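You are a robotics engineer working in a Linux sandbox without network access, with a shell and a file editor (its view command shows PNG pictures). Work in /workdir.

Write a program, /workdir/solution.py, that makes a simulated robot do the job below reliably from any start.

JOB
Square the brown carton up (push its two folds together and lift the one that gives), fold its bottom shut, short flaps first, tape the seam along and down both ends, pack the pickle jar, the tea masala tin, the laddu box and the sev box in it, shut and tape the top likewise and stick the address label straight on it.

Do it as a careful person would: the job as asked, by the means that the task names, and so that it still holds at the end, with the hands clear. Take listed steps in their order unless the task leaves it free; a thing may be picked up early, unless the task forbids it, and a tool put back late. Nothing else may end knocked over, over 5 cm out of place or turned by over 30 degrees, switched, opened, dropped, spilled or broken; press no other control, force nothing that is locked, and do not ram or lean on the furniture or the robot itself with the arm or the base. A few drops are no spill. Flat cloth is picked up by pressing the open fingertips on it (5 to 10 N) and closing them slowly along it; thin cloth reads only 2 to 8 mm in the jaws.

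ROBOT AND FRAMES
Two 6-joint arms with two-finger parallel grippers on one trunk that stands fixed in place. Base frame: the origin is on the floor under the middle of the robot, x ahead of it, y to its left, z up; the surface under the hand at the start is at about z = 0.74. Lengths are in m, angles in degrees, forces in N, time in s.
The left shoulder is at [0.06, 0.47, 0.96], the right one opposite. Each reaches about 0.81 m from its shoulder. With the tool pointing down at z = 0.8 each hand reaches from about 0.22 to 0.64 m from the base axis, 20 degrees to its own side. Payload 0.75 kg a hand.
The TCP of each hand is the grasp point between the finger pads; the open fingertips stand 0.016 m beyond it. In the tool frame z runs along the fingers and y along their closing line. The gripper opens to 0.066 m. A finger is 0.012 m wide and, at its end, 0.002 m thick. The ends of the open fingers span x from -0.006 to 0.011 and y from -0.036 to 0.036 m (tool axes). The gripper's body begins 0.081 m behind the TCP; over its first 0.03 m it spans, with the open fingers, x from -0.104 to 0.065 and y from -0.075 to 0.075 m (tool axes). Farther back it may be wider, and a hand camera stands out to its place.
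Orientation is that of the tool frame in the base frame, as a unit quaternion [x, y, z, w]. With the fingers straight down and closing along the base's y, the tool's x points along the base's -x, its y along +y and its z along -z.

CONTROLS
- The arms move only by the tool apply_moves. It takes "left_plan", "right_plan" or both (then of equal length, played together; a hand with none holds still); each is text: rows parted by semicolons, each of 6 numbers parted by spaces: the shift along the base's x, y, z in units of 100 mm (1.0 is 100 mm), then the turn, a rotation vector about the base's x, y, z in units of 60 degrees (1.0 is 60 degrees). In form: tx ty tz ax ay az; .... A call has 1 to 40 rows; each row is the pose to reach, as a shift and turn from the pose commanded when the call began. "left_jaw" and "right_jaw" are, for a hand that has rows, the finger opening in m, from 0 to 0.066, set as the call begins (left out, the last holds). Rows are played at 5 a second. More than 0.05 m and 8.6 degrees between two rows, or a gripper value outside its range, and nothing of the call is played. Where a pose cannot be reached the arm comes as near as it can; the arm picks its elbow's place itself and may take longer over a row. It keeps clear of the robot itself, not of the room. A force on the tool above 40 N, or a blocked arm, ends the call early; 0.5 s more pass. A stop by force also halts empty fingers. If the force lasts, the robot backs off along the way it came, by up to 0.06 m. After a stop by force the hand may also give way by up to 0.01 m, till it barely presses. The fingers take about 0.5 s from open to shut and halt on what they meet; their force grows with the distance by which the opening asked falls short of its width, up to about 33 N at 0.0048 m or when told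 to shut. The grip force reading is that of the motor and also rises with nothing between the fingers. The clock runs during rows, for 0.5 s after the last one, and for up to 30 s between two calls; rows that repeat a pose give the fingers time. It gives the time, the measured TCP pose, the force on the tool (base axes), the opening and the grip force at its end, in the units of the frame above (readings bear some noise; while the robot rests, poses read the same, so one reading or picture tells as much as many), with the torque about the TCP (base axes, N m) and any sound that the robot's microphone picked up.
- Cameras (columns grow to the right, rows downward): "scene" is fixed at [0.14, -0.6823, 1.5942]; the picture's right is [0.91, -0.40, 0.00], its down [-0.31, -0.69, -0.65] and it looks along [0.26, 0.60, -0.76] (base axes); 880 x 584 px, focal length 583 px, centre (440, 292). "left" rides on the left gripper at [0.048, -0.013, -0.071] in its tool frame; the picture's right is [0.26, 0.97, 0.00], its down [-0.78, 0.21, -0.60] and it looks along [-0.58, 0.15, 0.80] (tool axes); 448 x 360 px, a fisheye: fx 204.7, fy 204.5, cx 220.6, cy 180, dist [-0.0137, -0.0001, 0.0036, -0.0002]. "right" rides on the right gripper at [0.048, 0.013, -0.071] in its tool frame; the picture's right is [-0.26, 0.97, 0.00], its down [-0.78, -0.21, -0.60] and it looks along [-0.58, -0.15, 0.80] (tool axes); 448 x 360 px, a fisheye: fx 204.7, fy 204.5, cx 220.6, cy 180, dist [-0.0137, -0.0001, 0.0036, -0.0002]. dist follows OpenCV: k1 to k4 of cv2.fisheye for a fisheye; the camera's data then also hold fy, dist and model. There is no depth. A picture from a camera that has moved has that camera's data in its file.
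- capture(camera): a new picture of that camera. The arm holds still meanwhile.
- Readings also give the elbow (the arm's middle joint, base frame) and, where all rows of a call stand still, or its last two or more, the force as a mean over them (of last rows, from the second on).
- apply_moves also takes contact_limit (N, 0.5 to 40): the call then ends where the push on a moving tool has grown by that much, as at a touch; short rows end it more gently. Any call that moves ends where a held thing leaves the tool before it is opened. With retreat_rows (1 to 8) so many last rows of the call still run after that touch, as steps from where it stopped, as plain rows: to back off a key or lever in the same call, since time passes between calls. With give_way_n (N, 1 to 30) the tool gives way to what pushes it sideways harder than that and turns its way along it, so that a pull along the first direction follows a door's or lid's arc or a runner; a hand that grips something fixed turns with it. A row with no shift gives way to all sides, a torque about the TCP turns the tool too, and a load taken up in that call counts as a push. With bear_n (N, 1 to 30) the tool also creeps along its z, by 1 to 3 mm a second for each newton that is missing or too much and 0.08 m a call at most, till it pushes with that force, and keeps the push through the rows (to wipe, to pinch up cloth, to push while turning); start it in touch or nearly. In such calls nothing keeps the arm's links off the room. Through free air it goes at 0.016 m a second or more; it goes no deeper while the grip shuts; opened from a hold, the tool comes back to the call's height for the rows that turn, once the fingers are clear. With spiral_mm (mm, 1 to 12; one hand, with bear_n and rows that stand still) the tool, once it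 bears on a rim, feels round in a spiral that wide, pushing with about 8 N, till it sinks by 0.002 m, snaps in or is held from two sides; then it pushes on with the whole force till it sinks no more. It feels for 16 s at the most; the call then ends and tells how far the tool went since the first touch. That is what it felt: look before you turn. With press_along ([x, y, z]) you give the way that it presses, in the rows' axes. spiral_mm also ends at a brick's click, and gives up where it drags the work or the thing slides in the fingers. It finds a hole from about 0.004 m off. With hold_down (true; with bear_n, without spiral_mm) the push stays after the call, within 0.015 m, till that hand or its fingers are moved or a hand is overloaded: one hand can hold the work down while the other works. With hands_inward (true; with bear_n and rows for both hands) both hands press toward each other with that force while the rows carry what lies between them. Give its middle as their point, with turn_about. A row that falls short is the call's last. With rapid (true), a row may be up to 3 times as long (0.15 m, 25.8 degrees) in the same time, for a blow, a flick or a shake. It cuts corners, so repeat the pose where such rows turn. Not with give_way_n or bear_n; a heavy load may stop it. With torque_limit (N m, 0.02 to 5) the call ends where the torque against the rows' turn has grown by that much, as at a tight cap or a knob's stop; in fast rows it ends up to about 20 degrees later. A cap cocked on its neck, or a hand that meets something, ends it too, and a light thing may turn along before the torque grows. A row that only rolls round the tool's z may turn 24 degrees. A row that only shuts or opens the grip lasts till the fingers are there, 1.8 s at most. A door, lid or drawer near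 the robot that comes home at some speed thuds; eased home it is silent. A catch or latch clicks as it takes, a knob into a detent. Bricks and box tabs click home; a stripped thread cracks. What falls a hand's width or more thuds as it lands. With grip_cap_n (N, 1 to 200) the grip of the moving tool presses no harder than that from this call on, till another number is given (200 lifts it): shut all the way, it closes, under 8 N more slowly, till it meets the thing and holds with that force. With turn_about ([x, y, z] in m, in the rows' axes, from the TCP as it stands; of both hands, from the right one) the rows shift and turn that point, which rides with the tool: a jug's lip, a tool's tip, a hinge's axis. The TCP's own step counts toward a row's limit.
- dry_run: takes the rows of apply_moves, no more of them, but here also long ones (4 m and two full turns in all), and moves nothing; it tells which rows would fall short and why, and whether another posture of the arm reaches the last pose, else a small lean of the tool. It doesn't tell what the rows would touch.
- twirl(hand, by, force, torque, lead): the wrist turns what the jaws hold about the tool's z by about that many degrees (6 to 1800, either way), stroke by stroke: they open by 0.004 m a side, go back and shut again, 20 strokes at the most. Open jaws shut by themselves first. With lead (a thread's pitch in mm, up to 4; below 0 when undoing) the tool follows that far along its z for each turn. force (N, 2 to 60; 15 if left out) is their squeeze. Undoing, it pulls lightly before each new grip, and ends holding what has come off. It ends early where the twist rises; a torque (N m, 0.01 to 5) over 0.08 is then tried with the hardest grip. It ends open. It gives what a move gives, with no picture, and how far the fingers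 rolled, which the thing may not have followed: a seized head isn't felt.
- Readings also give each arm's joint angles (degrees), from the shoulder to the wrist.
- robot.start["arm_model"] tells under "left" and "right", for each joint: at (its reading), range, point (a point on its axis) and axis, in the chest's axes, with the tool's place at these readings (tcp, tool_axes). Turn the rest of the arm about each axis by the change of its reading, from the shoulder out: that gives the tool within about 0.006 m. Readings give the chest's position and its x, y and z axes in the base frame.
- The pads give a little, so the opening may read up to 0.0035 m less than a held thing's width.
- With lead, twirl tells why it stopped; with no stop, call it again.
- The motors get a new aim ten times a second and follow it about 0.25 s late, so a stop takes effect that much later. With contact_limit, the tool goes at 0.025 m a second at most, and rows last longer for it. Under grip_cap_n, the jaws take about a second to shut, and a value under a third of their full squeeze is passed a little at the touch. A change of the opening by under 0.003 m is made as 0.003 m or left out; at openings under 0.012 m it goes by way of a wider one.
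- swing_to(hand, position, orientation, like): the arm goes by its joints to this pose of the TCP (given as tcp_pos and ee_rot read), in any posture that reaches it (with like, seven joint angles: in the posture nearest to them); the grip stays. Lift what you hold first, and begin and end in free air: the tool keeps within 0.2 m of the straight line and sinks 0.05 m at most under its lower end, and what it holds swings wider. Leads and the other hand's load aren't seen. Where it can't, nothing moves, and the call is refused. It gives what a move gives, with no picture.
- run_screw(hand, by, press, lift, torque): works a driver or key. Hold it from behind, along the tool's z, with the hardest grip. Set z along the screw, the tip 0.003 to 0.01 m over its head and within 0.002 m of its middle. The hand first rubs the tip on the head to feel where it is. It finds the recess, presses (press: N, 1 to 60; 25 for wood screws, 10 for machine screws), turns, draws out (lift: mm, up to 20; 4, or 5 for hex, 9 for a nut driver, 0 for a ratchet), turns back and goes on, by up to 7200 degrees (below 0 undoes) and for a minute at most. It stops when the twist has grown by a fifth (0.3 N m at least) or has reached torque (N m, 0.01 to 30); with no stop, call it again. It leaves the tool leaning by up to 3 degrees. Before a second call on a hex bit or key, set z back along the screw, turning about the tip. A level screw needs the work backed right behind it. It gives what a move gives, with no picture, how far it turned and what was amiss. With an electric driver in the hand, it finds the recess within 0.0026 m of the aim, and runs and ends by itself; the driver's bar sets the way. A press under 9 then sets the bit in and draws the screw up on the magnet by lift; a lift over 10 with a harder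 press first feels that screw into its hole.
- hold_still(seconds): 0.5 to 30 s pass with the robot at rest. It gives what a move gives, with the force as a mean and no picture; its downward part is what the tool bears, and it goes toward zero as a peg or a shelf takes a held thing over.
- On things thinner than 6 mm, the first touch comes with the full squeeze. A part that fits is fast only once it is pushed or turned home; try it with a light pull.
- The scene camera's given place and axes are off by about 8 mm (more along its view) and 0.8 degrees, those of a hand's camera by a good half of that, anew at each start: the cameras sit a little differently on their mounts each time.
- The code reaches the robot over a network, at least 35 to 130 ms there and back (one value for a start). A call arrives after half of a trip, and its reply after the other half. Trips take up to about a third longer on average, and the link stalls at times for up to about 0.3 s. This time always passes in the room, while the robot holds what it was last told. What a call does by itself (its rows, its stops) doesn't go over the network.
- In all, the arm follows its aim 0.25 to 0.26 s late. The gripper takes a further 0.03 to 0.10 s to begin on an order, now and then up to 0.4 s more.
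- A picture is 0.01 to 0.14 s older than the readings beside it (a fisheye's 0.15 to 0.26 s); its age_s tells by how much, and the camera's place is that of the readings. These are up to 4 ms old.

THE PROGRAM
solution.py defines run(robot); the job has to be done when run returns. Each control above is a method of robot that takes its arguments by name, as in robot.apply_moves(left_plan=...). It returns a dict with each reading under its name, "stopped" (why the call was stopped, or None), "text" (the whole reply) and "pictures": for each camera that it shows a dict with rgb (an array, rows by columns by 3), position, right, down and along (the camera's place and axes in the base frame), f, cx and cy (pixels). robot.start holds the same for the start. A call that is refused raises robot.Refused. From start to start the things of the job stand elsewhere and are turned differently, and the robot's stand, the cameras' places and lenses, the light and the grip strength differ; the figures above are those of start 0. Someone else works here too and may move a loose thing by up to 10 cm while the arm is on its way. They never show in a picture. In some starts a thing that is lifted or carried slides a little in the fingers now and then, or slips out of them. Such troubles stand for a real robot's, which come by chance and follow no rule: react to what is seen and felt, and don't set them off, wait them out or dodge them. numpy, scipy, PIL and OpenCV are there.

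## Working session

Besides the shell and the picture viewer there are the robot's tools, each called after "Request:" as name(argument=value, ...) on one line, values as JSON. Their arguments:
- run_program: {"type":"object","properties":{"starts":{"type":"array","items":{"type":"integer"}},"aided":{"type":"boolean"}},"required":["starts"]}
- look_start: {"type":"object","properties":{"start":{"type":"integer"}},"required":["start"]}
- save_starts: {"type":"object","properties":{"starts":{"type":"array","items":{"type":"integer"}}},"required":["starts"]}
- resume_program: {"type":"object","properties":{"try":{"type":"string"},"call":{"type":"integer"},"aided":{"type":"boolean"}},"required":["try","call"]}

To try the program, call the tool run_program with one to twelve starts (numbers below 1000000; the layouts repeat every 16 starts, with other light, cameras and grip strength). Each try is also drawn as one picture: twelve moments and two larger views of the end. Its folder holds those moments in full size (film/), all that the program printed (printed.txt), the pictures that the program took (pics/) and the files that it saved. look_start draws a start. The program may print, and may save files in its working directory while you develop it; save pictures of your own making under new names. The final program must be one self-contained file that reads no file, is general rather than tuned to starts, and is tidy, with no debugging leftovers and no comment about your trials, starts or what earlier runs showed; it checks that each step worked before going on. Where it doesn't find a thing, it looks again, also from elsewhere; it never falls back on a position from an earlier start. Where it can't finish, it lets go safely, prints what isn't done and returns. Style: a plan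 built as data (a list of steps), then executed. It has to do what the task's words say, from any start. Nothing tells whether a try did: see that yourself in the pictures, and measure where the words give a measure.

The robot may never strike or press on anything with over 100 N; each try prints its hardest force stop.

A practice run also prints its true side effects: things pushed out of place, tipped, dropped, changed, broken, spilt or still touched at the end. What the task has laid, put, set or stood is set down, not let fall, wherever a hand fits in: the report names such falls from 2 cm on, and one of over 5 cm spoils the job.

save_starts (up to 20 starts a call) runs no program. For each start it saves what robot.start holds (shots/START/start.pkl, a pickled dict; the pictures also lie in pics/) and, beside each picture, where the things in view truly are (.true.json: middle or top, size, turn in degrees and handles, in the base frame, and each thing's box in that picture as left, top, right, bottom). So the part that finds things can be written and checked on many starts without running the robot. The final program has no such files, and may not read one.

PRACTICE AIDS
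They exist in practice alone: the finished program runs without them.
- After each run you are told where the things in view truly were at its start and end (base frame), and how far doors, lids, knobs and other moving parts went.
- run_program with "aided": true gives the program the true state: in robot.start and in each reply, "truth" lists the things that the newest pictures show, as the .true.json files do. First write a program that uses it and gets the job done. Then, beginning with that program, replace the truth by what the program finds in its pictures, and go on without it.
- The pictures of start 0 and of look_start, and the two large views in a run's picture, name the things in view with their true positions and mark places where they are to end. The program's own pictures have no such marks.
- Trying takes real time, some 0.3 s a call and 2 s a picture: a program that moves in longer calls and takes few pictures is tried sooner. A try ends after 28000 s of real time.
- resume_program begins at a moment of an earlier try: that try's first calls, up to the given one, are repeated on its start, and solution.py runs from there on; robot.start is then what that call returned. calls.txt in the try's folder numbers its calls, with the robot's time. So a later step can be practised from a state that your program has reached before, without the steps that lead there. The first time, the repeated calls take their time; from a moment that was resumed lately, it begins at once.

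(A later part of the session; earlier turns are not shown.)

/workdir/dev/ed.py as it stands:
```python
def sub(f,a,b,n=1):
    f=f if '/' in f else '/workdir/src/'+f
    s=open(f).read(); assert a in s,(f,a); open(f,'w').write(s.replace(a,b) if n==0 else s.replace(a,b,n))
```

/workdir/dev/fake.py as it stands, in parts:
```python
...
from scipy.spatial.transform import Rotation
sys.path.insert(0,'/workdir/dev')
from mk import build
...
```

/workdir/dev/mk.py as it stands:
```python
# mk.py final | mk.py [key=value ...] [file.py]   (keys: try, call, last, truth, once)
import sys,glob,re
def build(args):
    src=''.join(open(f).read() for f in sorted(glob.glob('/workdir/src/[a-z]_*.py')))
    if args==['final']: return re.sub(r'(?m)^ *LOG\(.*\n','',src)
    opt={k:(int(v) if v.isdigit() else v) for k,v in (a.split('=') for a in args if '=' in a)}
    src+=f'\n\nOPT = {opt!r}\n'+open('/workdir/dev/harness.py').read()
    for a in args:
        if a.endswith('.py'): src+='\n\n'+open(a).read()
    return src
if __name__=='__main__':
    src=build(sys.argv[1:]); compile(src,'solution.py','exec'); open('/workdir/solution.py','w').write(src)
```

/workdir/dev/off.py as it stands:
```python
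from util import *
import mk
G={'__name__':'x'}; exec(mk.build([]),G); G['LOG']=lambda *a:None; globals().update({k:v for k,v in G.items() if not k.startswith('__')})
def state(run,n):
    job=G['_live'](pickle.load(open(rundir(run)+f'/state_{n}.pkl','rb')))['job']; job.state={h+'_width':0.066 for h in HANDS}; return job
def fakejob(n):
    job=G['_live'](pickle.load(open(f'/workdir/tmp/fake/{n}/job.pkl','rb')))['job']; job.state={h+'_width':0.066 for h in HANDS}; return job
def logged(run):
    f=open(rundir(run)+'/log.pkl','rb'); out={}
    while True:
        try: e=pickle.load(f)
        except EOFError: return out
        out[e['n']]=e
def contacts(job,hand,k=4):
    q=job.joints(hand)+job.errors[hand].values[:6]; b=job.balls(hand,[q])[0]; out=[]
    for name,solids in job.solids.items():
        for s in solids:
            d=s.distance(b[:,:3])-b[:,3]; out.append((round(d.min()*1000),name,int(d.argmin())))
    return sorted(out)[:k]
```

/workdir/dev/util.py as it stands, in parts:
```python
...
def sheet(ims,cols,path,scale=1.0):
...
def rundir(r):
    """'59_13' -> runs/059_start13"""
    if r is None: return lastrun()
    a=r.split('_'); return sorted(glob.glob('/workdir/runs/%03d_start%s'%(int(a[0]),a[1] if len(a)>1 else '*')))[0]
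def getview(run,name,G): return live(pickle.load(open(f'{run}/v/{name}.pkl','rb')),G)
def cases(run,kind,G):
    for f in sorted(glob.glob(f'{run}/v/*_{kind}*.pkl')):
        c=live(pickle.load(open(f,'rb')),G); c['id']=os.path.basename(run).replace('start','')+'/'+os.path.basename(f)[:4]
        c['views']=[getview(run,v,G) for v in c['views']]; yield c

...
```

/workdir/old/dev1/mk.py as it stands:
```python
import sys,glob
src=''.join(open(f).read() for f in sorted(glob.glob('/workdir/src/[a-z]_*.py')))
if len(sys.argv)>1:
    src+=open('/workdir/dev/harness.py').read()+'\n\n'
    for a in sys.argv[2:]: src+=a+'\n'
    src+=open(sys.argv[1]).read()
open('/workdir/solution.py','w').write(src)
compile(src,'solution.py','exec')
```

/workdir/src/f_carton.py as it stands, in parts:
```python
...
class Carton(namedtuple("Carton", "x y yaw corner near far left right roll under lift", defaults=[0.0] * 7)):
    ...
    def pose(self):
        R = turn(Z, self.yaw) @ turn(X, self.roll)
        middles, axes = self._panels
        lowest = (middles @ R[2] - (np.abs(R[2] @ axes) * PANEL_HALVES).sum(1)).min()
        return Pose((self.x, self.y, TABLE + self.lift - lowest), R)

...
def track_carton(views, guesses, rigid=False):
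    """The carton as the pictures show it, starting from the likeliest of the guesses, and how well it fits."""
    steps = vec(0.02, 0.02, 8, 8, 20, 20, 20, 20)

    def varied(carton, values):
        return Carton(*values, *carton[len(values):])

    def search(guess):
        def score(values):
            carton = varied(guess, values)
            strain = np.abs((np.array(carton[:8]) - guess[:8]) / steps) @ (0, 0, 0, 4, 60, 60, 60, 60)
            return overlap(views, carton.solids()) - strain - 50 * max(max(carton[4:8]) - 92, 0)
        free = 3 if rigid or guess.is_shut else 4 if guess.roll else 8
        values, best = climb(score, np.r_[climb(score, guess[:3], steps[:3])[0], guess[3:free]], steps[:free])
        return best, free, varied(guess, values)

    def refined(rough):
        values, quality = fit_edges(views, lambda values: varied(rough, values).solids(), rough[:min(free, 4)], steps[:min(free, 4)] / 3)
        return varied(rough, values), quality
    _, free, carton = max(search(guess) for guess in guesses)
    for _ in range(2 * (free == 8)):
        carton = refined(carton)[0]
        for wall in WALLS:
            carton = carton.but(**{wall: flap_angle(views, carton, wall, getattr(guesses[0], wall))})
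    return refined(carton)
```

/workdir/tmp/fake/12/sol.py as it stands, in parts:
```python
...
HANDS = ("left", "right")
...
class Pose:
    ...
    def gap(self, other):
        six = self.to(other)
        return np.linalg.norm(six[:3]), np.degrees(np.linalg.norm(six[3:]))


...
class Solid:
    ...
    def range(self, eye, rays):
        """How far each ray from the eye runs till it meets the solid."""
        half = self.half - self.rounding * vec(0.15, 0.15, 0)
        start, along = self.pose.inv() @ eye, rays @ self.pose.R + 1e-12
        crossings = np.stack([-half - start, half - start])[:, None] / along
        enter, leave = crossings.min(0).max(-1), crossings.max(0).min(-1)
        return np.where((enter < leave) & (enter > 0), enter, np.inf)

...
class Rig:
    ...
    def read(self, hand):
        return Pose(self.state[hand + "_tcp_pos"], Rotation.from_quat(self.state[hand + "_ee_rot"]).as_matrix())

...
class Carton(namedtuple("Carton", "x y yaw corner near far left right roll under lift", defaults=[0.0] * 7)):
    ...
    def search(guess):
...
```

```bash
cd /workdir/dev; cat > /tmp/e.py <<'E'
import sys; sys.path.insert(0,'/workdir/dev')
from ed import sub
sub('f_carton.py','''getattr(guesses[0], wall))})
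    return refined(carton)''','''getattr(guesses[0], wall))})
    return max(map(refined, [carton] + list(guesses) * rigid), key=lambda fit: fit[1])''')
E
python3 /tmp/e.py; cat > /tmp/t.py <<'E'
from off import *
import glob
import collections
rows=[]
for d in sorted(glob.glob('/workdir/runs/081_*')):
    for c in cases(d,'track',G):
        if not c['rigid']: continue
        g=c['guesses'][0]; tr=c['truth']; old=c['found']
        for v in c['views']: v.evidences={}
        f,q=track_carton(c['views'],[g],rigid=True)
        sh=f.pose.gap(g.pose)[0]; e=np.hypot(f.x-tr.x,f.y-tr.y); moved=np.hypot(g.x-tr.x,g.y-tr.y)
        rows.append((q,sh,e))
        if q<0.45 or sh>0.012 or moved>0.02: print(c['id'],len(c['views']),f'q{q:.2f} shift {sh*1e3:.0f} e({(f.x-tr.x)*1e3:.0f},{(f.y-tr.y)*1e3:.0f},{f.yaw-tr.yaw:.1f}) guess off {moved*1e3:.0f} roll {g.roll}')
print(len(rows))
E
PYTHONPATH=/workdir/dev:$PYTHONPATH python3 /tmp/t.py
```

```text
081_0/0341 2 q0.44 shift 1 e(0,-2,-0.2) guess off 3 roll 0.0
081_10/0101 2 q0.43 shift 2 e(2,3,1.9) guess off 2 roll 90.0
081_10/0125 2 q0.42 shift 4 e(7,-3,-1.1) guess off 4 roll 0.0
081_10/0259 2 q0.29 shift 4 e(3,1,1.4) guess off 4 roll 0.0
081_10/0270 2 q0.38 shift 4 e(2,4,1.8) guess off 2 roll 90.0
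081_10/0436 2 q0.31 shift 3 e(5,2,1.6) guess off 2 roll 0.0
081_10/0474 2 q0.36 shift 1 e(3,1,-0.1) guess off 4 roll 0.0
081_12/0092 2 q0.43 shift 4 e(-2,5,-0.2) guess off 8 roll 90.0
081_12/0272 2 q0.53 shift 471 e(427,192,-77.6) guess off 8 roll 90.0
081_12/0283 2 q0.60 shift 477 e(427,205,-78.8) guess off 7 roll 90.0
081_12/0294 2 q0.57 shift 472 e(427,193,-79.2) guess off 7 roll 90.0
081_12/0305 2 q0.62 shift 477 e(425,211,-71.1) guess off 7 roll 90.0
081_14/0154 2 q0.44 shift 3 e(5,8,1.6) guess off 9 roll 0.0
081_2/0228 2 q0.43 shift 4 e(-1,1,0.6) guess off 4 roll 90.0
081_2/0346 2 q0.41 shift 1 e(-4,2,-0.3) guess off 3 roll 0.0
081_3/0095 2 q0.35 shift 1 e(11,-1,0.0) guess off 10 roll 0.0
081_3/0192 2 q0.41 shift 6 e(12,-4,0.1) guess off 7 roll 90.0
081_4/0138 2 q0.41 shift 4 e(-5,7,-2.2) guess off 6 roll 0.0
081_4/0224 2 q0.37 shift 6 e(-1,7,0.8) guess off 7 roll 90.0
081_4/0310 1 q0.35 shift 11 e(-0,8,1.2) guess off 3 roll 0.0
081_4/0410 2 q0.45 shift 2 e(-2,2,3.4) guess off 2 roll 0.0
081_6/0126 2 q0.39 shift 6 e(-0,-14,-0.1) guess off 15 roll 0.0
081_9/0375 2 q0.37 shift 2 e(7,-2,0.6) guess off 6 roll 0.0
166
```

```bash
cd /workdir; for s in 0 2 4 9 10; do for k in 8 24; do echo "#### $s step $k"; sed -n "/== $k /,/== $((k+1)) /p" runs/081_start$s/log.txt | grep -v vantage | sed -n '/choose tape_seam/,/held/p' | grep "heard\|mv.*'r'" | head -14 | sed -e "s/   mv //" -e "s/[(),']//g" -e 's/heard //' | tr '\n' ';' | cut -c1-620; echo; done; done
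```

```text
#### 0 step 8
153 r [1 0 -1 0 0 0] [7 1 -3];  [154] rip;154 r [1 0 6 0 0 0] [-2 0 -4];  [155] rip rip;155 r [0 3 19 0 -2 1] [4 2 4];  [159] rip rip rip;159 r [-3 0 21 0 -2 1] [0 -1 -1];  [160] rip;160 r [-4 3 8 -2 0 2] [1 -4 -4];  [161] rip;161 r [-11 3 8 0 1 2] [-6 4 -2];  [162] snap;162 r [-5 2 10 -1 -1 1] [1 -4 -5];165 r [-6 3 9 -1 -1 1] [0 0 -6];

#### 0 step 24
394 r [1 -2 -1 0 1 0] [6 1 -3];  [395] rip rip;395 r [1 0 2 0 -1 0] [-4 0 -4];  [396] rip rip;396 r [1 1 19 1 -2 0] [3 0 5];  [400] rip rip rip;400 r [2 4 20 0 -3 1] [0 -3 6];  [401] rip;401 r [-2 2 4 -2 -1 2] [1 -4 -3];  [402] rip snap rip;402 r [-8 4 5 0 0 2] [-6 4 -2];  [403] snap;403 r [-1 2 4 -1 -1 1] [1 -4 -4];406 r [-1 4 4 -1 -1 1] [-1 1 -6];

#### 2 step 8
181 r [-1 -1 2 0 0 0] [7 1 -2];  [182] rip rip;182 r [1 -1 0 0 0 0] [-5 -1 -6];  [183] rip rip;183 r [0 0 20 1 -3 1] [3 2 6];  [184] rip;  [187] rip rip rip;187 r [2 2 20 1 -3 1] [0 -3 5];  [188] rip rip;188 r [-2 0 1 -2 0 1] [2 -4 -5];  [189] rip;189 r [-11 3 2 1 1 2] [-6 5 -2];  [190] snap;190 r [-2 0 2 -1 -1 1] [2 -4 -5];

#### 2 step 24
397 r [1 -1 4 0 -1 0] [5 2 -4];  [398] rip rip;398 r [-1 1 0 0 0 1] [-4 -1 -4];  [399] rip rip;399 r [2 2 19 1 -2 1] [4 2 4];  [403] rip rip rip;403 r [4 2 20 0 -3 2] [0 -3 5];  [404] rip;404 r [0 0 1 -2 0 2] [1 -5 -3];  [405] rip snap rip;405 r [-10 5 5 1 1 3] [-8 6 -2];  [406] snap;406 r [0 0 3 -1 -1 1] [1 -4 -4];409 r [-2 3 2 -1 -1 2] [1 0 -7];

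#### 4 step 8
177 r [0 -1 1 0 0 0] [7 2 -4];  [178] rip rip;178 r [0 -3 5 0 0 0] [-5 -1 -6];  [179] rip rip;179 r [1 0 22 1 -3 0] [4 2 6];  [183] rip rip rip;183 r [0 1 19 0 -2 1] [0 -2 2];  [184] rip;184 r [-3 1 5 -1 0 2] [2 -5 -3];  [185] rip;185 r [-11 2 8 1 0 2] [-6 6 -2];  [186] snap;186 r [-3 0 8 -1 -1 1] [1 -5 -6];189 r [-4 4 6 -1 -1 2] [0 0 -6];

#### 4 step 24
449 r [0 0 0 0 0 0] [6 1 -5];  [450] rip snap rip snap rip;450 r [0 -3 3 0 0 0] [-4 -1 -5];  [451] rip rip;451 r [3 -1 25 1 -3 0] [4 1 7];  [455] rip rip rip;455 r [5 -1 23 1 -4 1] [1 -4 8];  [456] rip rip;456 r [1 -3 4 -1 -1 2] [1 -4 -3];  [457] rip snap rip;457 r [-7 0 5 1 0 2] [-7 4 -2];  [458] rip snap;458 r [0 -3 6 -1 -1 1] [0 -5 -4];461 r [-1 0 2 -1 -1 1] [1 1 -7];

#### 9 step 8
165 r [2 0 -3 0 0 0] [7 1 -2];  [166] rip rip;166 r [-1 -1 4 0 0 0] [-6 -1 -6];  [167] rip rip;167 r [-2 1 18 1 -2 1] [3 0 6];  [169] rip;  [171] rip rip rip;171 r [0 1 20 1 -3 1] [0 -4 4];  [172] rip;172 r [-4 1 4 -2 0 2] [1 -6 -5];  [173] rip;173 r [-12 3 6 0 0 3] [-6 4 -2];  [174] snap;174 r [-4 1 4 -1 -1 2] [1 -4 -6];

#### 9 step 24
426 r [1 -2 -2 0 0 0] [6 1 -5];  [427] rip rip;427 r [0 0 3 0 0 0] [-4 -1 -6];  [428] rip rip;428 r [2 3 17 1 -1 0] [4 1 4];  [432] rip rip rip;432 r [4 2 19 0 -2 1] [0 -4 4];  [433] rip;433 r [1 0 1 -1 -1 1] [2 -5 -3];  [434] rip snap rip;434 r [-9 4 6 1 0 2] [-7 4 -2];  [435] rip snap;435 r [0 -1 2 -1 -1 1] [1 -5 -4];438 r [-1 1 1 -1 -1 1] [0 0 -6];

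#### 10 step 8
176 r [4 -2 1 0 0 0] [7 2 -2];  [177] rip rip;177 r [0 1 -1 0 0 0] [-5 -1 -7];  [178] rip;178 r [7 -5 12 -2 -5 2] [9 -2 2];  [182] rip rip;182 r [1 4 19 1 -3 1] [0 -3 5];  [183] rip rip;183 r [-4 5 6 -3 -1 2] [2 -5 -2];  [184] rip rip;184 r [-1 4 19 -5 -4 4] [-2 3 9];  [185] rip;185 r [2 5 21 -4 -5 4] [2 -5 9];188 r [-4 5 11 -1 -2 2] [1 0 -3];

#### 10 step 24
504 r [4 -1 2 0 0 0] [5 2 -4];  [505] rip snap rip snap rip;505 r [-2 -1 -2 -1 0 1] [-4 -1 -6];  [506] rip rip;506 r [-3 1 17 1 -2 1] [4 2 6];  [510] rip rip rip;510 r [3 4 18 0 -3 2] [1 -4 7];  [511] rip;511 r [-3 0 -2 -2 0 2] [1 -5 -4];  [512] rip snap rip;512 r [-9 3 -1 0 0 2] [-7 6 -2];  [513] rip snap;513 r [-3 2 -2 -1 -1 1] [2 -4 -5];516 r [-3 3 0 -1 -1 1] [0 0 -7];
```

```bash
cd /workdir/dev; grep -h "  tape \[" ../runs/081_start{0,2,4,9,10}/log.txt; cat > /tmp/t.py <<'E'
from off import *
import re
ims=[]
for run in ('81_2','81_4'):
    d=rundir(run); L=open(d+'/log.txt').read().split('\n')
    V=sorted(os.listdir(d+'/v'))
    for k in (9,25):
        n=int(re.search(r'\[(\d+)\]',[l for l in L if l.startswith(f'== {k} ')][0])[1])
        last=[v for v in V if v.endswith(('left.pkl','right.pkl')) and int(v[:4])<=n][-2:]
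        for v in last: ims.append(getview(d,v[:-4],G).rgb)
sheet(ims,4,'/workdir/tmp/a.png',0.9)
r=logged('81_2'); e=r[max(r)]; 
for n in sorted(r)[::-1]:
    t=r[n]['reply'].get('truth') if isinstance(r[n]['reply'],dict) else None
    if t: print([x['name'] for x in t]); break
E
PYTHONPATH=/workdir/dev:$PYTHONPATH python3 /tmp/t.py
```

```text
  tape [0.72 0.72 0.73 0.6  0.55 0.54 0.56 0.58 0.61 0.62 0.6  0.6  0.28 0.33 0.32 0.38 0.34 0.35]
  tape [0.61 0.63 0.64 0.58 0.56 0.55 0.53 0.55 0.58 0.6  0.61 0.63 0.63 0.64 0.33 0.43 0.46 0.48]
  tape [0.65 0.69 0.71 0.66 0.6  0.59 0.56 0.54 0.52 0.52 0.56 0.6  0.61 0.61 0.66 0.51 0.48 0.45]
  tape [0.57 0.59 0.6  0.61 0.57 0.57 0.57 0.53 0.52 0.48 0.53 0.55 0.58 0.6  0.71 0.54 0.51 0.46]
  tape [0.66 0.64 0.71 0.57 0.58 0.6  0.59 0.53 0.53 0.5  0.49 0.43 0.47 0.53 0.7  0.52 0.52 0.29]
  tape [0.49 0.53 0.59 0.59 0.57 0.57 0.57 0.56 0.52 0.5  0.48 0.48 0.53 0.57 0.76 0.54 0.53 0.49]
  tape [0.63 0.65 0.67 0.67 0.66 0.68 0.68 0.7  0.71 0.69 0.69 0.7  0.68 0.67 0.77 0.54 0.51 0.5 ]
  tape [0.44 0.47 0.51 0.68 0.68 0.7  0.71 0.7  0.71 0.7  0.71 0.7  0.69 0.67 0.47 0.6  0.62 0.66]
  tape [ 0.   -0.01  0.01 -0.    0.21  0.48  0.46  0.45  0.47  0.49  0.51  0.52  0.53  0.55  0.56  0.54  0.53  0.51]
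  tape [0.68 0.67 0.7  0.5  0.49 0.48 0.5  0.47 0.5  0.5  0.52 0.54 0.54 0.54 0.42 0.61 0.6  0.62]
  tape [0.46 0.48 0.63 0.5  0.51 0.55 0.57 0.55 0.56 0.57 0.59 0.58 0.57 0.57 0.56 0.59 0.58 0.57]
['brown carton', 'pickle jar', 'brown carton inside', 'tea masala tin', 'laddu box', 'sev box', 'address label', 'label feeder', 'yellow tray', 'red tape gun', 'folded yellow t-shirt', 'brown carton back wall', 'brown carton back top flap']
```

View /workdir/tmp/a.png

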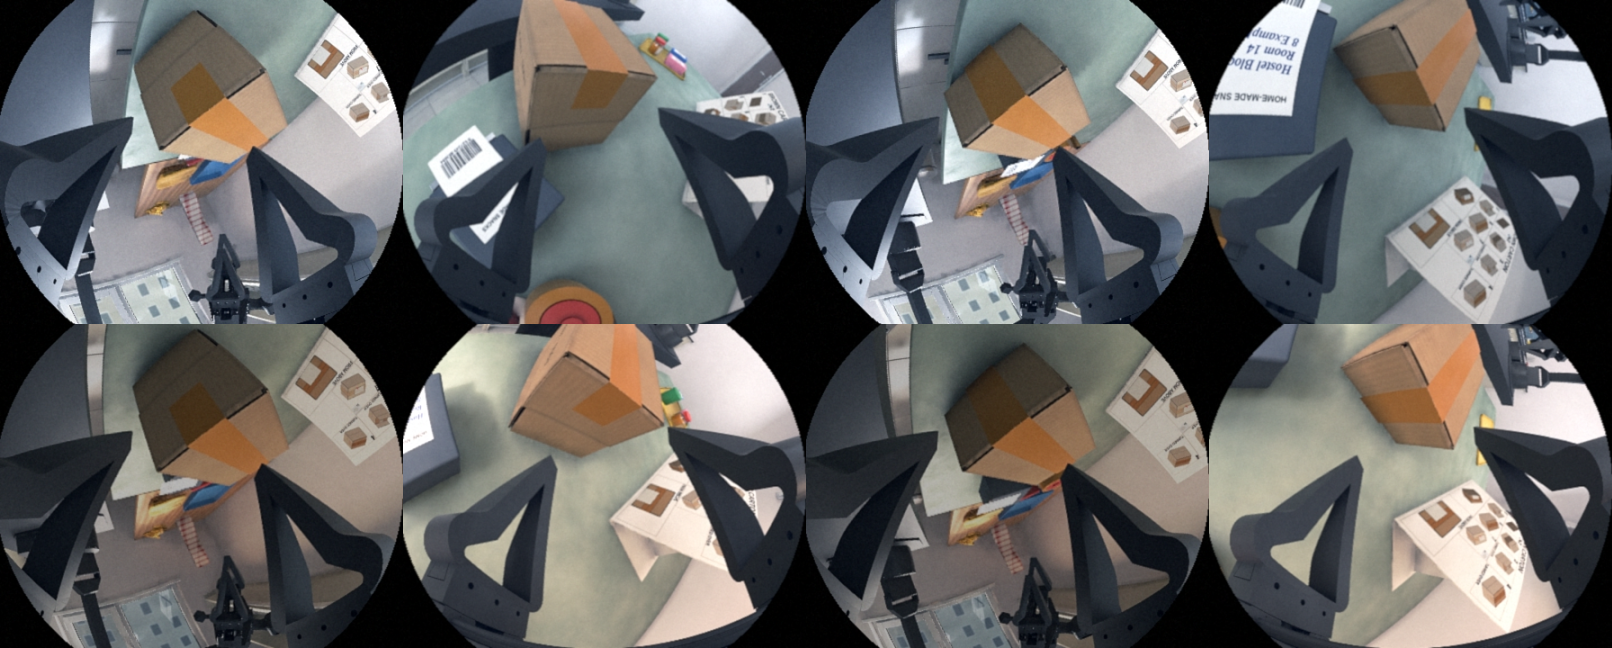

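```bash
cd /workdir/dev; cat > /tmp/t.py <<'E'
from off import *
import re,glob
for d in sorted(glob.glob('/workdir/runs/0[5-8]*_start*')):
    m=re.match(r'.*/0(\d+)_start(\d+)',d); run=f'{m[1]}_{m[2]}'
    try: L=logged(run)
    except Exception as e: continue
    last={}
    for n in sorted(L):
        r=L[n]['reply']
        if not isinstance(r,dict): continue
        for t in r.get('truth') or []:
            nm=t['name']
            if nm not in ('brown carton','pickle jar','tea masala tin','laddu box','sev box','label feeder','yellow tray','red tape gun'): continue
            p=np.array(t.get('middle') or t.get('top'))
            if nm in last:
                n0,p0=last[nm]
                if np.linalg.norm(p-p0)>0.015 and abs(p[2]-p0[2])<0.004:
                    near=min([np.linalg.norm(np.array(L[k]['reply'][h+'_tcp_pos'])-q) for k in range(n0,n+1) if k in L and isinstance(L[k]['reply'],dict) and 'left_tcp_pos' in L[k]['reply'] for h in HANDS for q in (p0,p)] or [9])
                    if near>(0.16 if nm=='brown carton' else 0.07): print(run,nm,n0,n,L[n]['tag'],p0.round(3),(p-p0).round(3),round(near,2))
            last[nm]=(n,p)
E
PYTHONPATH=/workdir/dev:$PYTHONPATH python3 /tmp/t.py | cut -c1-170
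```

```text
Traceback (most recent call last):
  File "/tmp/t.py", line 17, in <module>
    if np.linalg.norm(p-p0)>0.015 and abs(p[2]-p0[2])<0.004:
                      ~^~~
TypeError: unsupported operand type(s) for -: 'NoneType' and 'NoneType'
```

```bash
cd /workdir/dev; python3 -c "
import json;print(json.load(open('../shots/0/pics/000_scene.true.json')))" 2>/dev/null | cut -c1-500; sed -i "s/p=np.array(t.get('middle') or t.get('top'))/p=np.array([v for k,v in t.items() if k.startswith(('middle','top','pos'))][0])/" /tmp/t.py; PYTHONPATH=/workdir/dev:$PYTHONPATH python3 /tmp/t.py | cut -c1-170
```

```text
{'time_s': 0.0, 'things': [{'name': 'pickle jar', 'centre': [0.554, 0.392, 0.78], 'size': [0.052, 0.052, 0.072], 'yaw': -71.0, 'tilt': 0, 'foot_top_z': [0.744, 0.816], 'box': [412, 137, 423, 171]}, {'name': 'brown carton inside', 'top': [0.425, -0.029, 0.813], 'size': [0.198, 0.128], 'yaw': -79.0}, {'name': 'tea masala tin', 'centre': [0.573, 0.298, 0.779], 'size': [0.056, 0.056, 0.07], 'yaw': -85.0, 'tilt': 0, 'foot_top_z': [0.744, 0.814], 'box': [424, 159, 449, 195]}, {'name': 'laddu box', 'ceTraceback (most recent call last):
  File "/tmp/t.py", line 14, in <module>
    p=np.array([v for k,v in t.items() if k.startswith(('middle','top','pos'))][0])
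               ~~~~~~~~~~~~~~~~~~~~~~~~~~~~~~~~~~~~~~~~~~~~~~~~~~~~~~~~~~~~~~~~^^^
IndexError: list index out of range
```

```bash
cd /workdir/dev; sed -i "s/('middle','top','pos')/('centre','top')/" /tmp/t.py; PYTHONPATH=/workdir/dev:$PYTHONPATH python3 /tmp/t.py | cut -c1-170 | awk '{k=$2" "$3; c[k]++; if (c[k]<=14) print}'
```

```text
63_1 brown carton 161 162 tape the bottom [ 0.349 -0.126  0.86 ] [ 0.079  0.187 -0.001] 0.3
73_1 pickle jar 324 325 bring the carton to the tape gun for its top [0.411 0.07  0.783] [-0.062 -0.078  0.   ] 0.12
73_1 tea masala tin 324 325 bring the carton to the tape gun for its top [0.341 0.07  0.782] [-0.03  -0.136  0.   ] 0.12
73_1 laddu box 324 325 bring the carton to the tape gun for its top [ 0.376 -0.078  0.767] [ 0.077 -0.041  0.   ] 0.12
73_1 sev box 324 325 bring the carton to the tape gun for its top [ 0.384 -0.011  0.766] [ 0.018 -0.064  0.   ] 0.13
76_3 tea masala tin 139 140 square the carton up [0.435 0.348 0.779] [-0.002  0.015  0.   ] 0.22
76_3 laddu box 139 140 square the carton up [0.445 0.211 0.764] [0.    0.015 0.   ] 0.08
76_3 sev box 139 140 square the carton up [0.508 0.275 0.766] [-0.001  0.016  0.   ] 0.17
76_3 yellow tray 139 140 square the carton up [0.441 0.276 0.746] [-0.002  0.016  0.   ] 0.15
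76_3 pickle jar 153 154 square the carton up [0.367 0.294 0.78 ] [-0.001  0.016  0.   ] 0.15
76_3 tea masala tin 153 154 square the carton up [0.433 0.363 0.779] [-0.003  0.017  0.   ] 0.21
76_3 laddu box 153 154 square the carton up [0.445 0.226 0.764] [0.002 0.02  0.   ] 0.07
76_3 yellow tray 153 154 square the carton up [0.439 0.292 0.746] [-0.001  0.018  0.   ] 0.14
76_3 pickle jar 154 155 square the carton up [0.366 0.31  0.78 ] [-0.002  0.018  0.   ] 0.16
76_3 tea masala tin 154 155 square the carton up [0.43  0.38  0.779] [-0.005  0.021  0.   ] 0.22
76_3 laddu box 154 155 square the carton up [0.447 0.246 0.764] [0.002 0.022 0.   ] 0.09
76_3 yellow tray 154 155 square the carton up [0.438 0.31  0.746] [-0.001  0.025  0.   ] 0.16
76_3 sev box 149 178 square the carton up [0.507 0.291 0.766] [-0.002  0.046  0.   ] 0.11
76_5 laddu box 269 270 pack the laddu box [0.567 0.322 0.764] [-0.025 -0.047  0.   ] 0.08
76_5 pickle jar 369 370 bring the carton to the tape gun for its top [0.409 0.047 0.783] [-0.047 -0.052  0.   ] 0.12
76_5 tea masala tin 369 370 bring the carton to the tape gun for its top [0.34  0.046 0.782] [-0.016 -0.109  0.   ] 0.12
76_5 laddu box 369 370 bring the carton to the tape gun for its top [ 0.379 -0.084  0.767] [ 0.075 -0.018  0.   ] 0.13
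76_5 sev box 369 370 bring the carton to the tape gun for its top [ 0.375 -0.024  0.766] [ 0.028 -0.048  0.   ] 0.13
77_0 brown carton 42 43 square the carton up [ 0.467 -0.021  0.742] [0.024 0.031 0.   ] 0.22
77_12 brown carton 44 45 square the carton up [0.432 0.126 0.742] [0.009 0.014 0.   ] 0.24
77_3 laddu box 183 184 square the carton up [0.445 0.192 0.764] [0.002 0.076 0.   ] 0.25
77_3 sev box 183 184 square the carton up [0.51  0.272 0.766] [0.009 0.017 0.   ] 0.34
78_0 brown carton 42 43 square the carton up [ 0.467 -0.021  0.742] [0.026 0.033 0.001] 0.22
78_11 brown carton 44 45 square the carton up [ 0.462 -0.07   0.742] [0.024 0.027 0.   ] 0.23
78_12 brown carton 44 45 square the carton up [0.432 0.126 0.742] [0.009 0.014 0.001] 0.24
78_7 pickle jar 451 452 bring the carton to the tape gun for its top [0.409 0.059 0.783] [-0.052 -0.064  0.   ] 0.12
78_7 tea masala tin 451 452 bring the carton to the tape gun for its top [0.339 0.06  0.782] [-0.019 -0.125  0.   ] 0.12
78_7 laddu box 451 452 bring the carton to the tape gun for its top [ 0.375 -0.073  0.767] [ 0.077 -0.03   0.   ] 0.12
78_7 sev box 451 452 bring the carton to the tape gun for its top [ 0.37  -0.014  0.766] [ 0.029 -0.062  0.   ] 0.12
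81_0 brown carton 42 43 square the carton up [ 0.467 -0.021  0.742] [0.027 0.032 0.001] 0.22
81_0 pickle jar 344 345 bring the carton to the tape gun for its top [0.406 0.054 0.783] [-0.036 -0.148  0.   ] 0.11
81_0 tea masala tin 344 345 bring the carton to the tape gun for its top [0.337 0.051 0.782] [-0.012 -0.197  0.   ] 0.12
81_0 laddu box 344 345 bring the carton to the tape gun for its top [ 0.38  -0.079  0.767] [ 0.069 -0.126  0.   ] 0.13
81_0 sev box 344 345 bring the carton to the tape gun for its top [ 0.379 -0.017  0.766] [ 0.024 -0.146  0.   ] 0.14
81_10 pickle jar 439 440 bring the carton to the tape gun for its top [0.401 0.037 0.783] [-0.072 -0.103  0.   ] 0.12
81_10 tea masala tin 439 440 bring the carton to the tape gun for its top [0.33  0.038 0.782] [-0.044 -0.161  0.   ] 0.12
81_10 laddu box 439 440 bring the carton to the tape gun for its top [ 0.373 -0.094  0.767] [ 0.043 -0.074  0.   ] 0.13
81_10 sev box 439 440 bring the carton to the tape gun for its top [ 0.362 -0.033  0.766] [ 0.    -0.107  0.   ] 0.13
81_11 brown carton 44 45 square the carton up [ 0.462 -0.07   0.742] [0.022 0.028 0.   ] 0.23
81_12 brown carton 44 45 square the carton up [0.432 0.126 0.742] [0.009 0.014 0.001] 0.24
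81_2 pickle jar 349 350 bring the carton to the tape gun for its top [0.405 0.064 0.783] [-0.067 -0.135  0.   ] 0.11
81_2 tea masala tin 349 350 bring the carton to the tape gun for its top [0.341 0.066 0.782] [-0.041 -0.189  0.   ] 0.13
81_2 laddu box 349 350 bring the carton to the tape gun for its top [ 0.376 -0.064  0.767] [ 0.051 -0.104  0.   ] 0.13
81_2 sev box 349 350 bring the carton to the tape gun for its top [ 0.376 -0.003  0.766] [ 0.001 -0.13   0.   ] 0.13
81_2 pickle jar 425 426 put the tape gun back [ 0.337 -0.072  0.783] [0.034 0.096 0.   ] 0.08
81_2 tea masala tin 425 426 put the tape gun back [ 0.299 -0.123  0.782] [0.063 0.084 0.   ] 0.08
81_2 laddu box 425 426 put the tape gun back [ 0.427 -0.168  0.767] [0.069 0.149 0.   ] 0.09
81_4 pickle jar 401 402 bring the carton to the tape gun for its top [0.416 0.068 0.783] [-0.079 -0.14   0.   ] 0.11
81_4 tea masala tin 401 402 bring the carton to the tape gun for its top [0.355 0.069 0.782] [-0.052 -0.192  0.001] 0.12
81_4 laddu box 401 402 bring the carton to the tape gun for its top [ 0.383 -0.06   0.767] [ 0.044 -0.11   0.002] 0.12
81_4 sev box 401 402 bring the carton to the tape gun for its top [ 0.39  -0.002  0.766] [-0.009 -0.13   0.001] 0.11
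81_4 pickle jar 477 478 put the tape gun back [ 0.342 -0.077  0.783] [0.028 0.055 0.   ] 0.09
81_4 tea masala tin 477 478 put the tape gun back [ 0.309 -0.129  0.782] [0.043 0.049 0.   ] 0.07
81_4 laddu box 477 478 put the tape gun back [ 0.434 -0.172  0.767] [0.05  0.082 0.   ] 0.08
81_9 pickle jar 378 379 bring the carton to the tape gun for its top [0.404 0.065 0.783] [-0.078 -0.127  0.   ] 0.12
81_9 tea masala tin 378 379 bring the carton to the tape gun for its top [0.337 0.064 0.782] [-0.049 -0.181  0.   ] 0.12
81_9 sev box 378 379 bring the carton to the tape gun for its top [ 0.367 -0.007  0.766] [-0.003 -0.126  0.   ] 0.13
```

```bash
cd /workdir/dev; cat mk.py | head -60; ls; sed -n 1,200p harness.py 2>/dev/null | head -120
```

```text
# mk.py final | mk.py [key=value ...] [file.py]   (keys: try, call, last, truth, once)
import sys,glob,re
def build(args):
    src=''.join(open(f).read() for f in sorted(glob.glob('/workdir/src/[a-z]_*.py')))
    if args==['final']: return re.sub(r'(?m)^ *LOG\(.*\n','',src)
    opt={k:(int(v) if v.isdigit() else v) for k,v in (a.split('=') for a in args if '=' in a)}
    src+=f'\n\nOPT = {opt!r}\n'+open('/workdir/dev/harness.py').read()
    for a in args:
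        if a.endswith('.py'): src+='\n\n'+open(a).read()
    return src
if __name__=='__main__':
    src=build(sys.argv[1:]); compile(src,'solution.py','exec'); open('/workdir/solution.py','w').write(src)
allfake.sh
ed.py
fails
fake.py
harness.py
lay2.py
layouts.pkl
lg
mk.py
mklay.py
off.py
rl.py
show.py
summ.sh
t_col.py
t_ev.py
t_find.py
t_fk.py
t_fl.py
t_fl2.py
t_fv.py
t_gun.py
t_gun2.py
t_hug.py
t_k.py
t_lay.py
t_spread.py
t_station.py
t_station2.py
t_tape.py
t_things.py
t_track.py
util.py
v


# ================= dev harness (not in the final program)
import pickle, json, time, traceback, os, sys
np.set_printoptions(precision=4, suppress=True, linewidth=200)
OPT = globals().get('OPT', {})
FAKE = globals().get('FAKE')
if 'at' in OPT:
    for _item in str(OPT['at']).split(','):
        _run, _start, _call = _item.split('_')
        if os.getcwd().endswith('_start' + _start): OPT.update({'try': f'{int(_run):03d}_start{_start}', 'call': int(_call)})


class Spy:
    def __init__(self, robot):
        self._r, self.start, self.Refused = robot, robot.start, robot.Refused
        self.n = OPT.get('call', 0); self.last = robot.start
        self.truth = {t['name']: t for t in robot.start.get('truth', [])}; self.fresh = []
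        self.f = open('log.pkl', 'wb'); self.tag = ''

    def __getattr__(self, name):
        def call(**kw):
            self.n += 1
            r = getattr(self._r, name)(**kw)
            if 'time_s' in r and 'left_tcp_pos' in r: self.last = r
            self.fresh = r.get('truth', []) or []
            for t in self.fresh: self.truth[t['name']] = t
            pickle.dump(dict(n=self.n, name=name, kw=kw, reply={k: v for k, v in r.items() if k != 'pictures'}, tag=self.tag,
                             state={k: v for k, v in self.last.items() if k not in ('pictures', 'text', 'truth', 'arm_model')}), self.f)
            self.f.flush()
            if r.get('stopped'): LOG(f'  [{self.n}] stopped:', r['stopped'])
            if r.get('heard'): LOG(f'  [{self.n}] heard', r['heard'])
            return r
        return call


_logf = None


def LOG(*a):
    global _logf
    if _logf is None: _logf = open('log.txt', 'w')
    print(' '.join(str(x) for x in a).replace('np.float64', '').replace('np.int64', '').replace('0000000001', '').replace('00000', ''), file=_logf, flush=True)


def _plain(o):
    if isinstance(o, Carton): return {'__carton__': [float(x) for x in o]}
    if isinstance(o, dict): return {k: _plain(v) for k, v in o.items()}
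    if isinstance(o, (list, tuple)): return type(o)(_plain(v) for v in o)
    if hasattr(o, '__dict__') and type(o).__name__ in globals() and not isinstance(o, np.ndarray):
        d = {k: _plain(v) for k, v in o.__dict__.items() if k not in ('robot', 'state', 'colours', 'murk', 'evidences', 'views')}
        return {'__cls__': type(o).__name__, **d, **({'evidences': {}} if isinstance(o, View) else {})}
    return o


def _live(o):
    if isinstance(o, dict):
        if '__carton__' in o: return Carton(*o['__carton__'])
        d = {k: _live(v) for k, v in o.items() if k != '__cls__'}
        if '__cls__' in o:
            if 'cylinder' in d: d['rounding'] = d['half'][0] if d.pop('cylinder') else 0.0
            obj = object.__new__(globals()[o['__cls__']]); obj.__dict__.update(d); return obj
        return d
    if isinstance(o, (list, tuple)): return type(o)(_live(v) for v in o)
    return o


def keep(kind, n, **things):
    if FAKE: return
    os.makedirs('v', exist_ok=True); pickle.dump(_plain(things), open(f'v/{n:04d}_{kind}.pkl', 'wb'))


_oldview = Rig.view


def _view(self, camera):
    v = _oldview(self, camera); v.n = self.robot.n; v.camera = camera
    v.truth = list(self.robot.fresh)
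    if not FAKE:
        os.makedirs('v', exist_ok=True); pickle.dump(_plain(v), open(f'v/{self.robot.n:04d}_{camera}.pkl', 'wb'))
    return v


Rig.view = _view


def true_carton(T, guess):
    """Carton in the canonical frame nearest to guess, from a truth list; also the tilt that it can't express."""
    T = {t['name'].replace('brown carton', '').strip(): t for t in T if 'brown carton' in t['name']}
    th = T['left wall']['now'] if 'left wall' in T else 180 - T['back wall']['now'] if 'back wall' in T else None
    if th is None: return None, 0
    c, s = cos_sin(th)
    W = {'front': vec(-0.07 * c, 0.07 * s + 0.002, 0), 'back': vec(0.07 * c, -0.07 * s - 0.002, 0),
         'left': vec(-0.105 - 0.002 * s, -0.002 * c, 0), 'right': vec(0.105 + 0.002 * s, 0.002 * c, 0)}
    out = []
    for n, t in T.items():
        w = n.split()
        if n == '': out.append((W['front'], t['centre']))
        elif w[-1] == 'wall': out.append((W[w[0]], t['centre']))
        elif w[-1] == 'flap': out.append((W[w[0]] + Z * (0.048 if w[0] in ('front', 'back') else 0.044) * (1 if w[1] == 'top' else -1), t['pivot']))
    if len(out) < 4: return None, 0
    a, b = np.array([o[0] for o in out]), np.array([o[1] for o in out])
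    R = Rotation.align_vectors(b - b.mean(0), a - a.mean(0))[0].as_matrix(); p = b.mean(0) - R @ a.mean(0)
    if guess.under > 45: end, names = 'top', ('back', 'front', 'left', 'right'); th = 180 - th
    else: end, names = 'bottom', ('front', 'back', 'left', 'right'); R = R @ turn(X, 180)
    roll = np.degrees(np.arctan2(R[2, 1], R[2, 2])); snapped = 90.0 * round(roll / 90)
    flaps = [T.get(f'{n} {end} flap', {}).get('now', g) for n, g in zip(names, guess[4:8])]
    return Carton(p[0], p[1], heading(R[:, 0]), th, *flaps, snapped, guess.under), np.hypot(roll - snapped, np.degrees(R[2, 0]))


def explain(job, hand, legs, beside=None):
    out = []
    for k, leg in enumerate(legs):
        angles, slack = job.ease(hand, leg.poses)
        spare = [joints_for(hand, p)[1] for p in leg.poses]
        out.append((slack, f'L{k} reach@{np.argmin(spare)}' if abs(min(spare) - 0.004 - slack) < 1e-9 else f'L{k} joints {angles.min(0).round()}..{angles.max(0).round()}'))
        balls = job.balls(hand, angles, leg.width)
        for name, solids in job.solids.items():
            if name in leg.ignore: continue
            f = balls.shape[1] - BEHIND_FINGERS if name in leg.touch else 0
```

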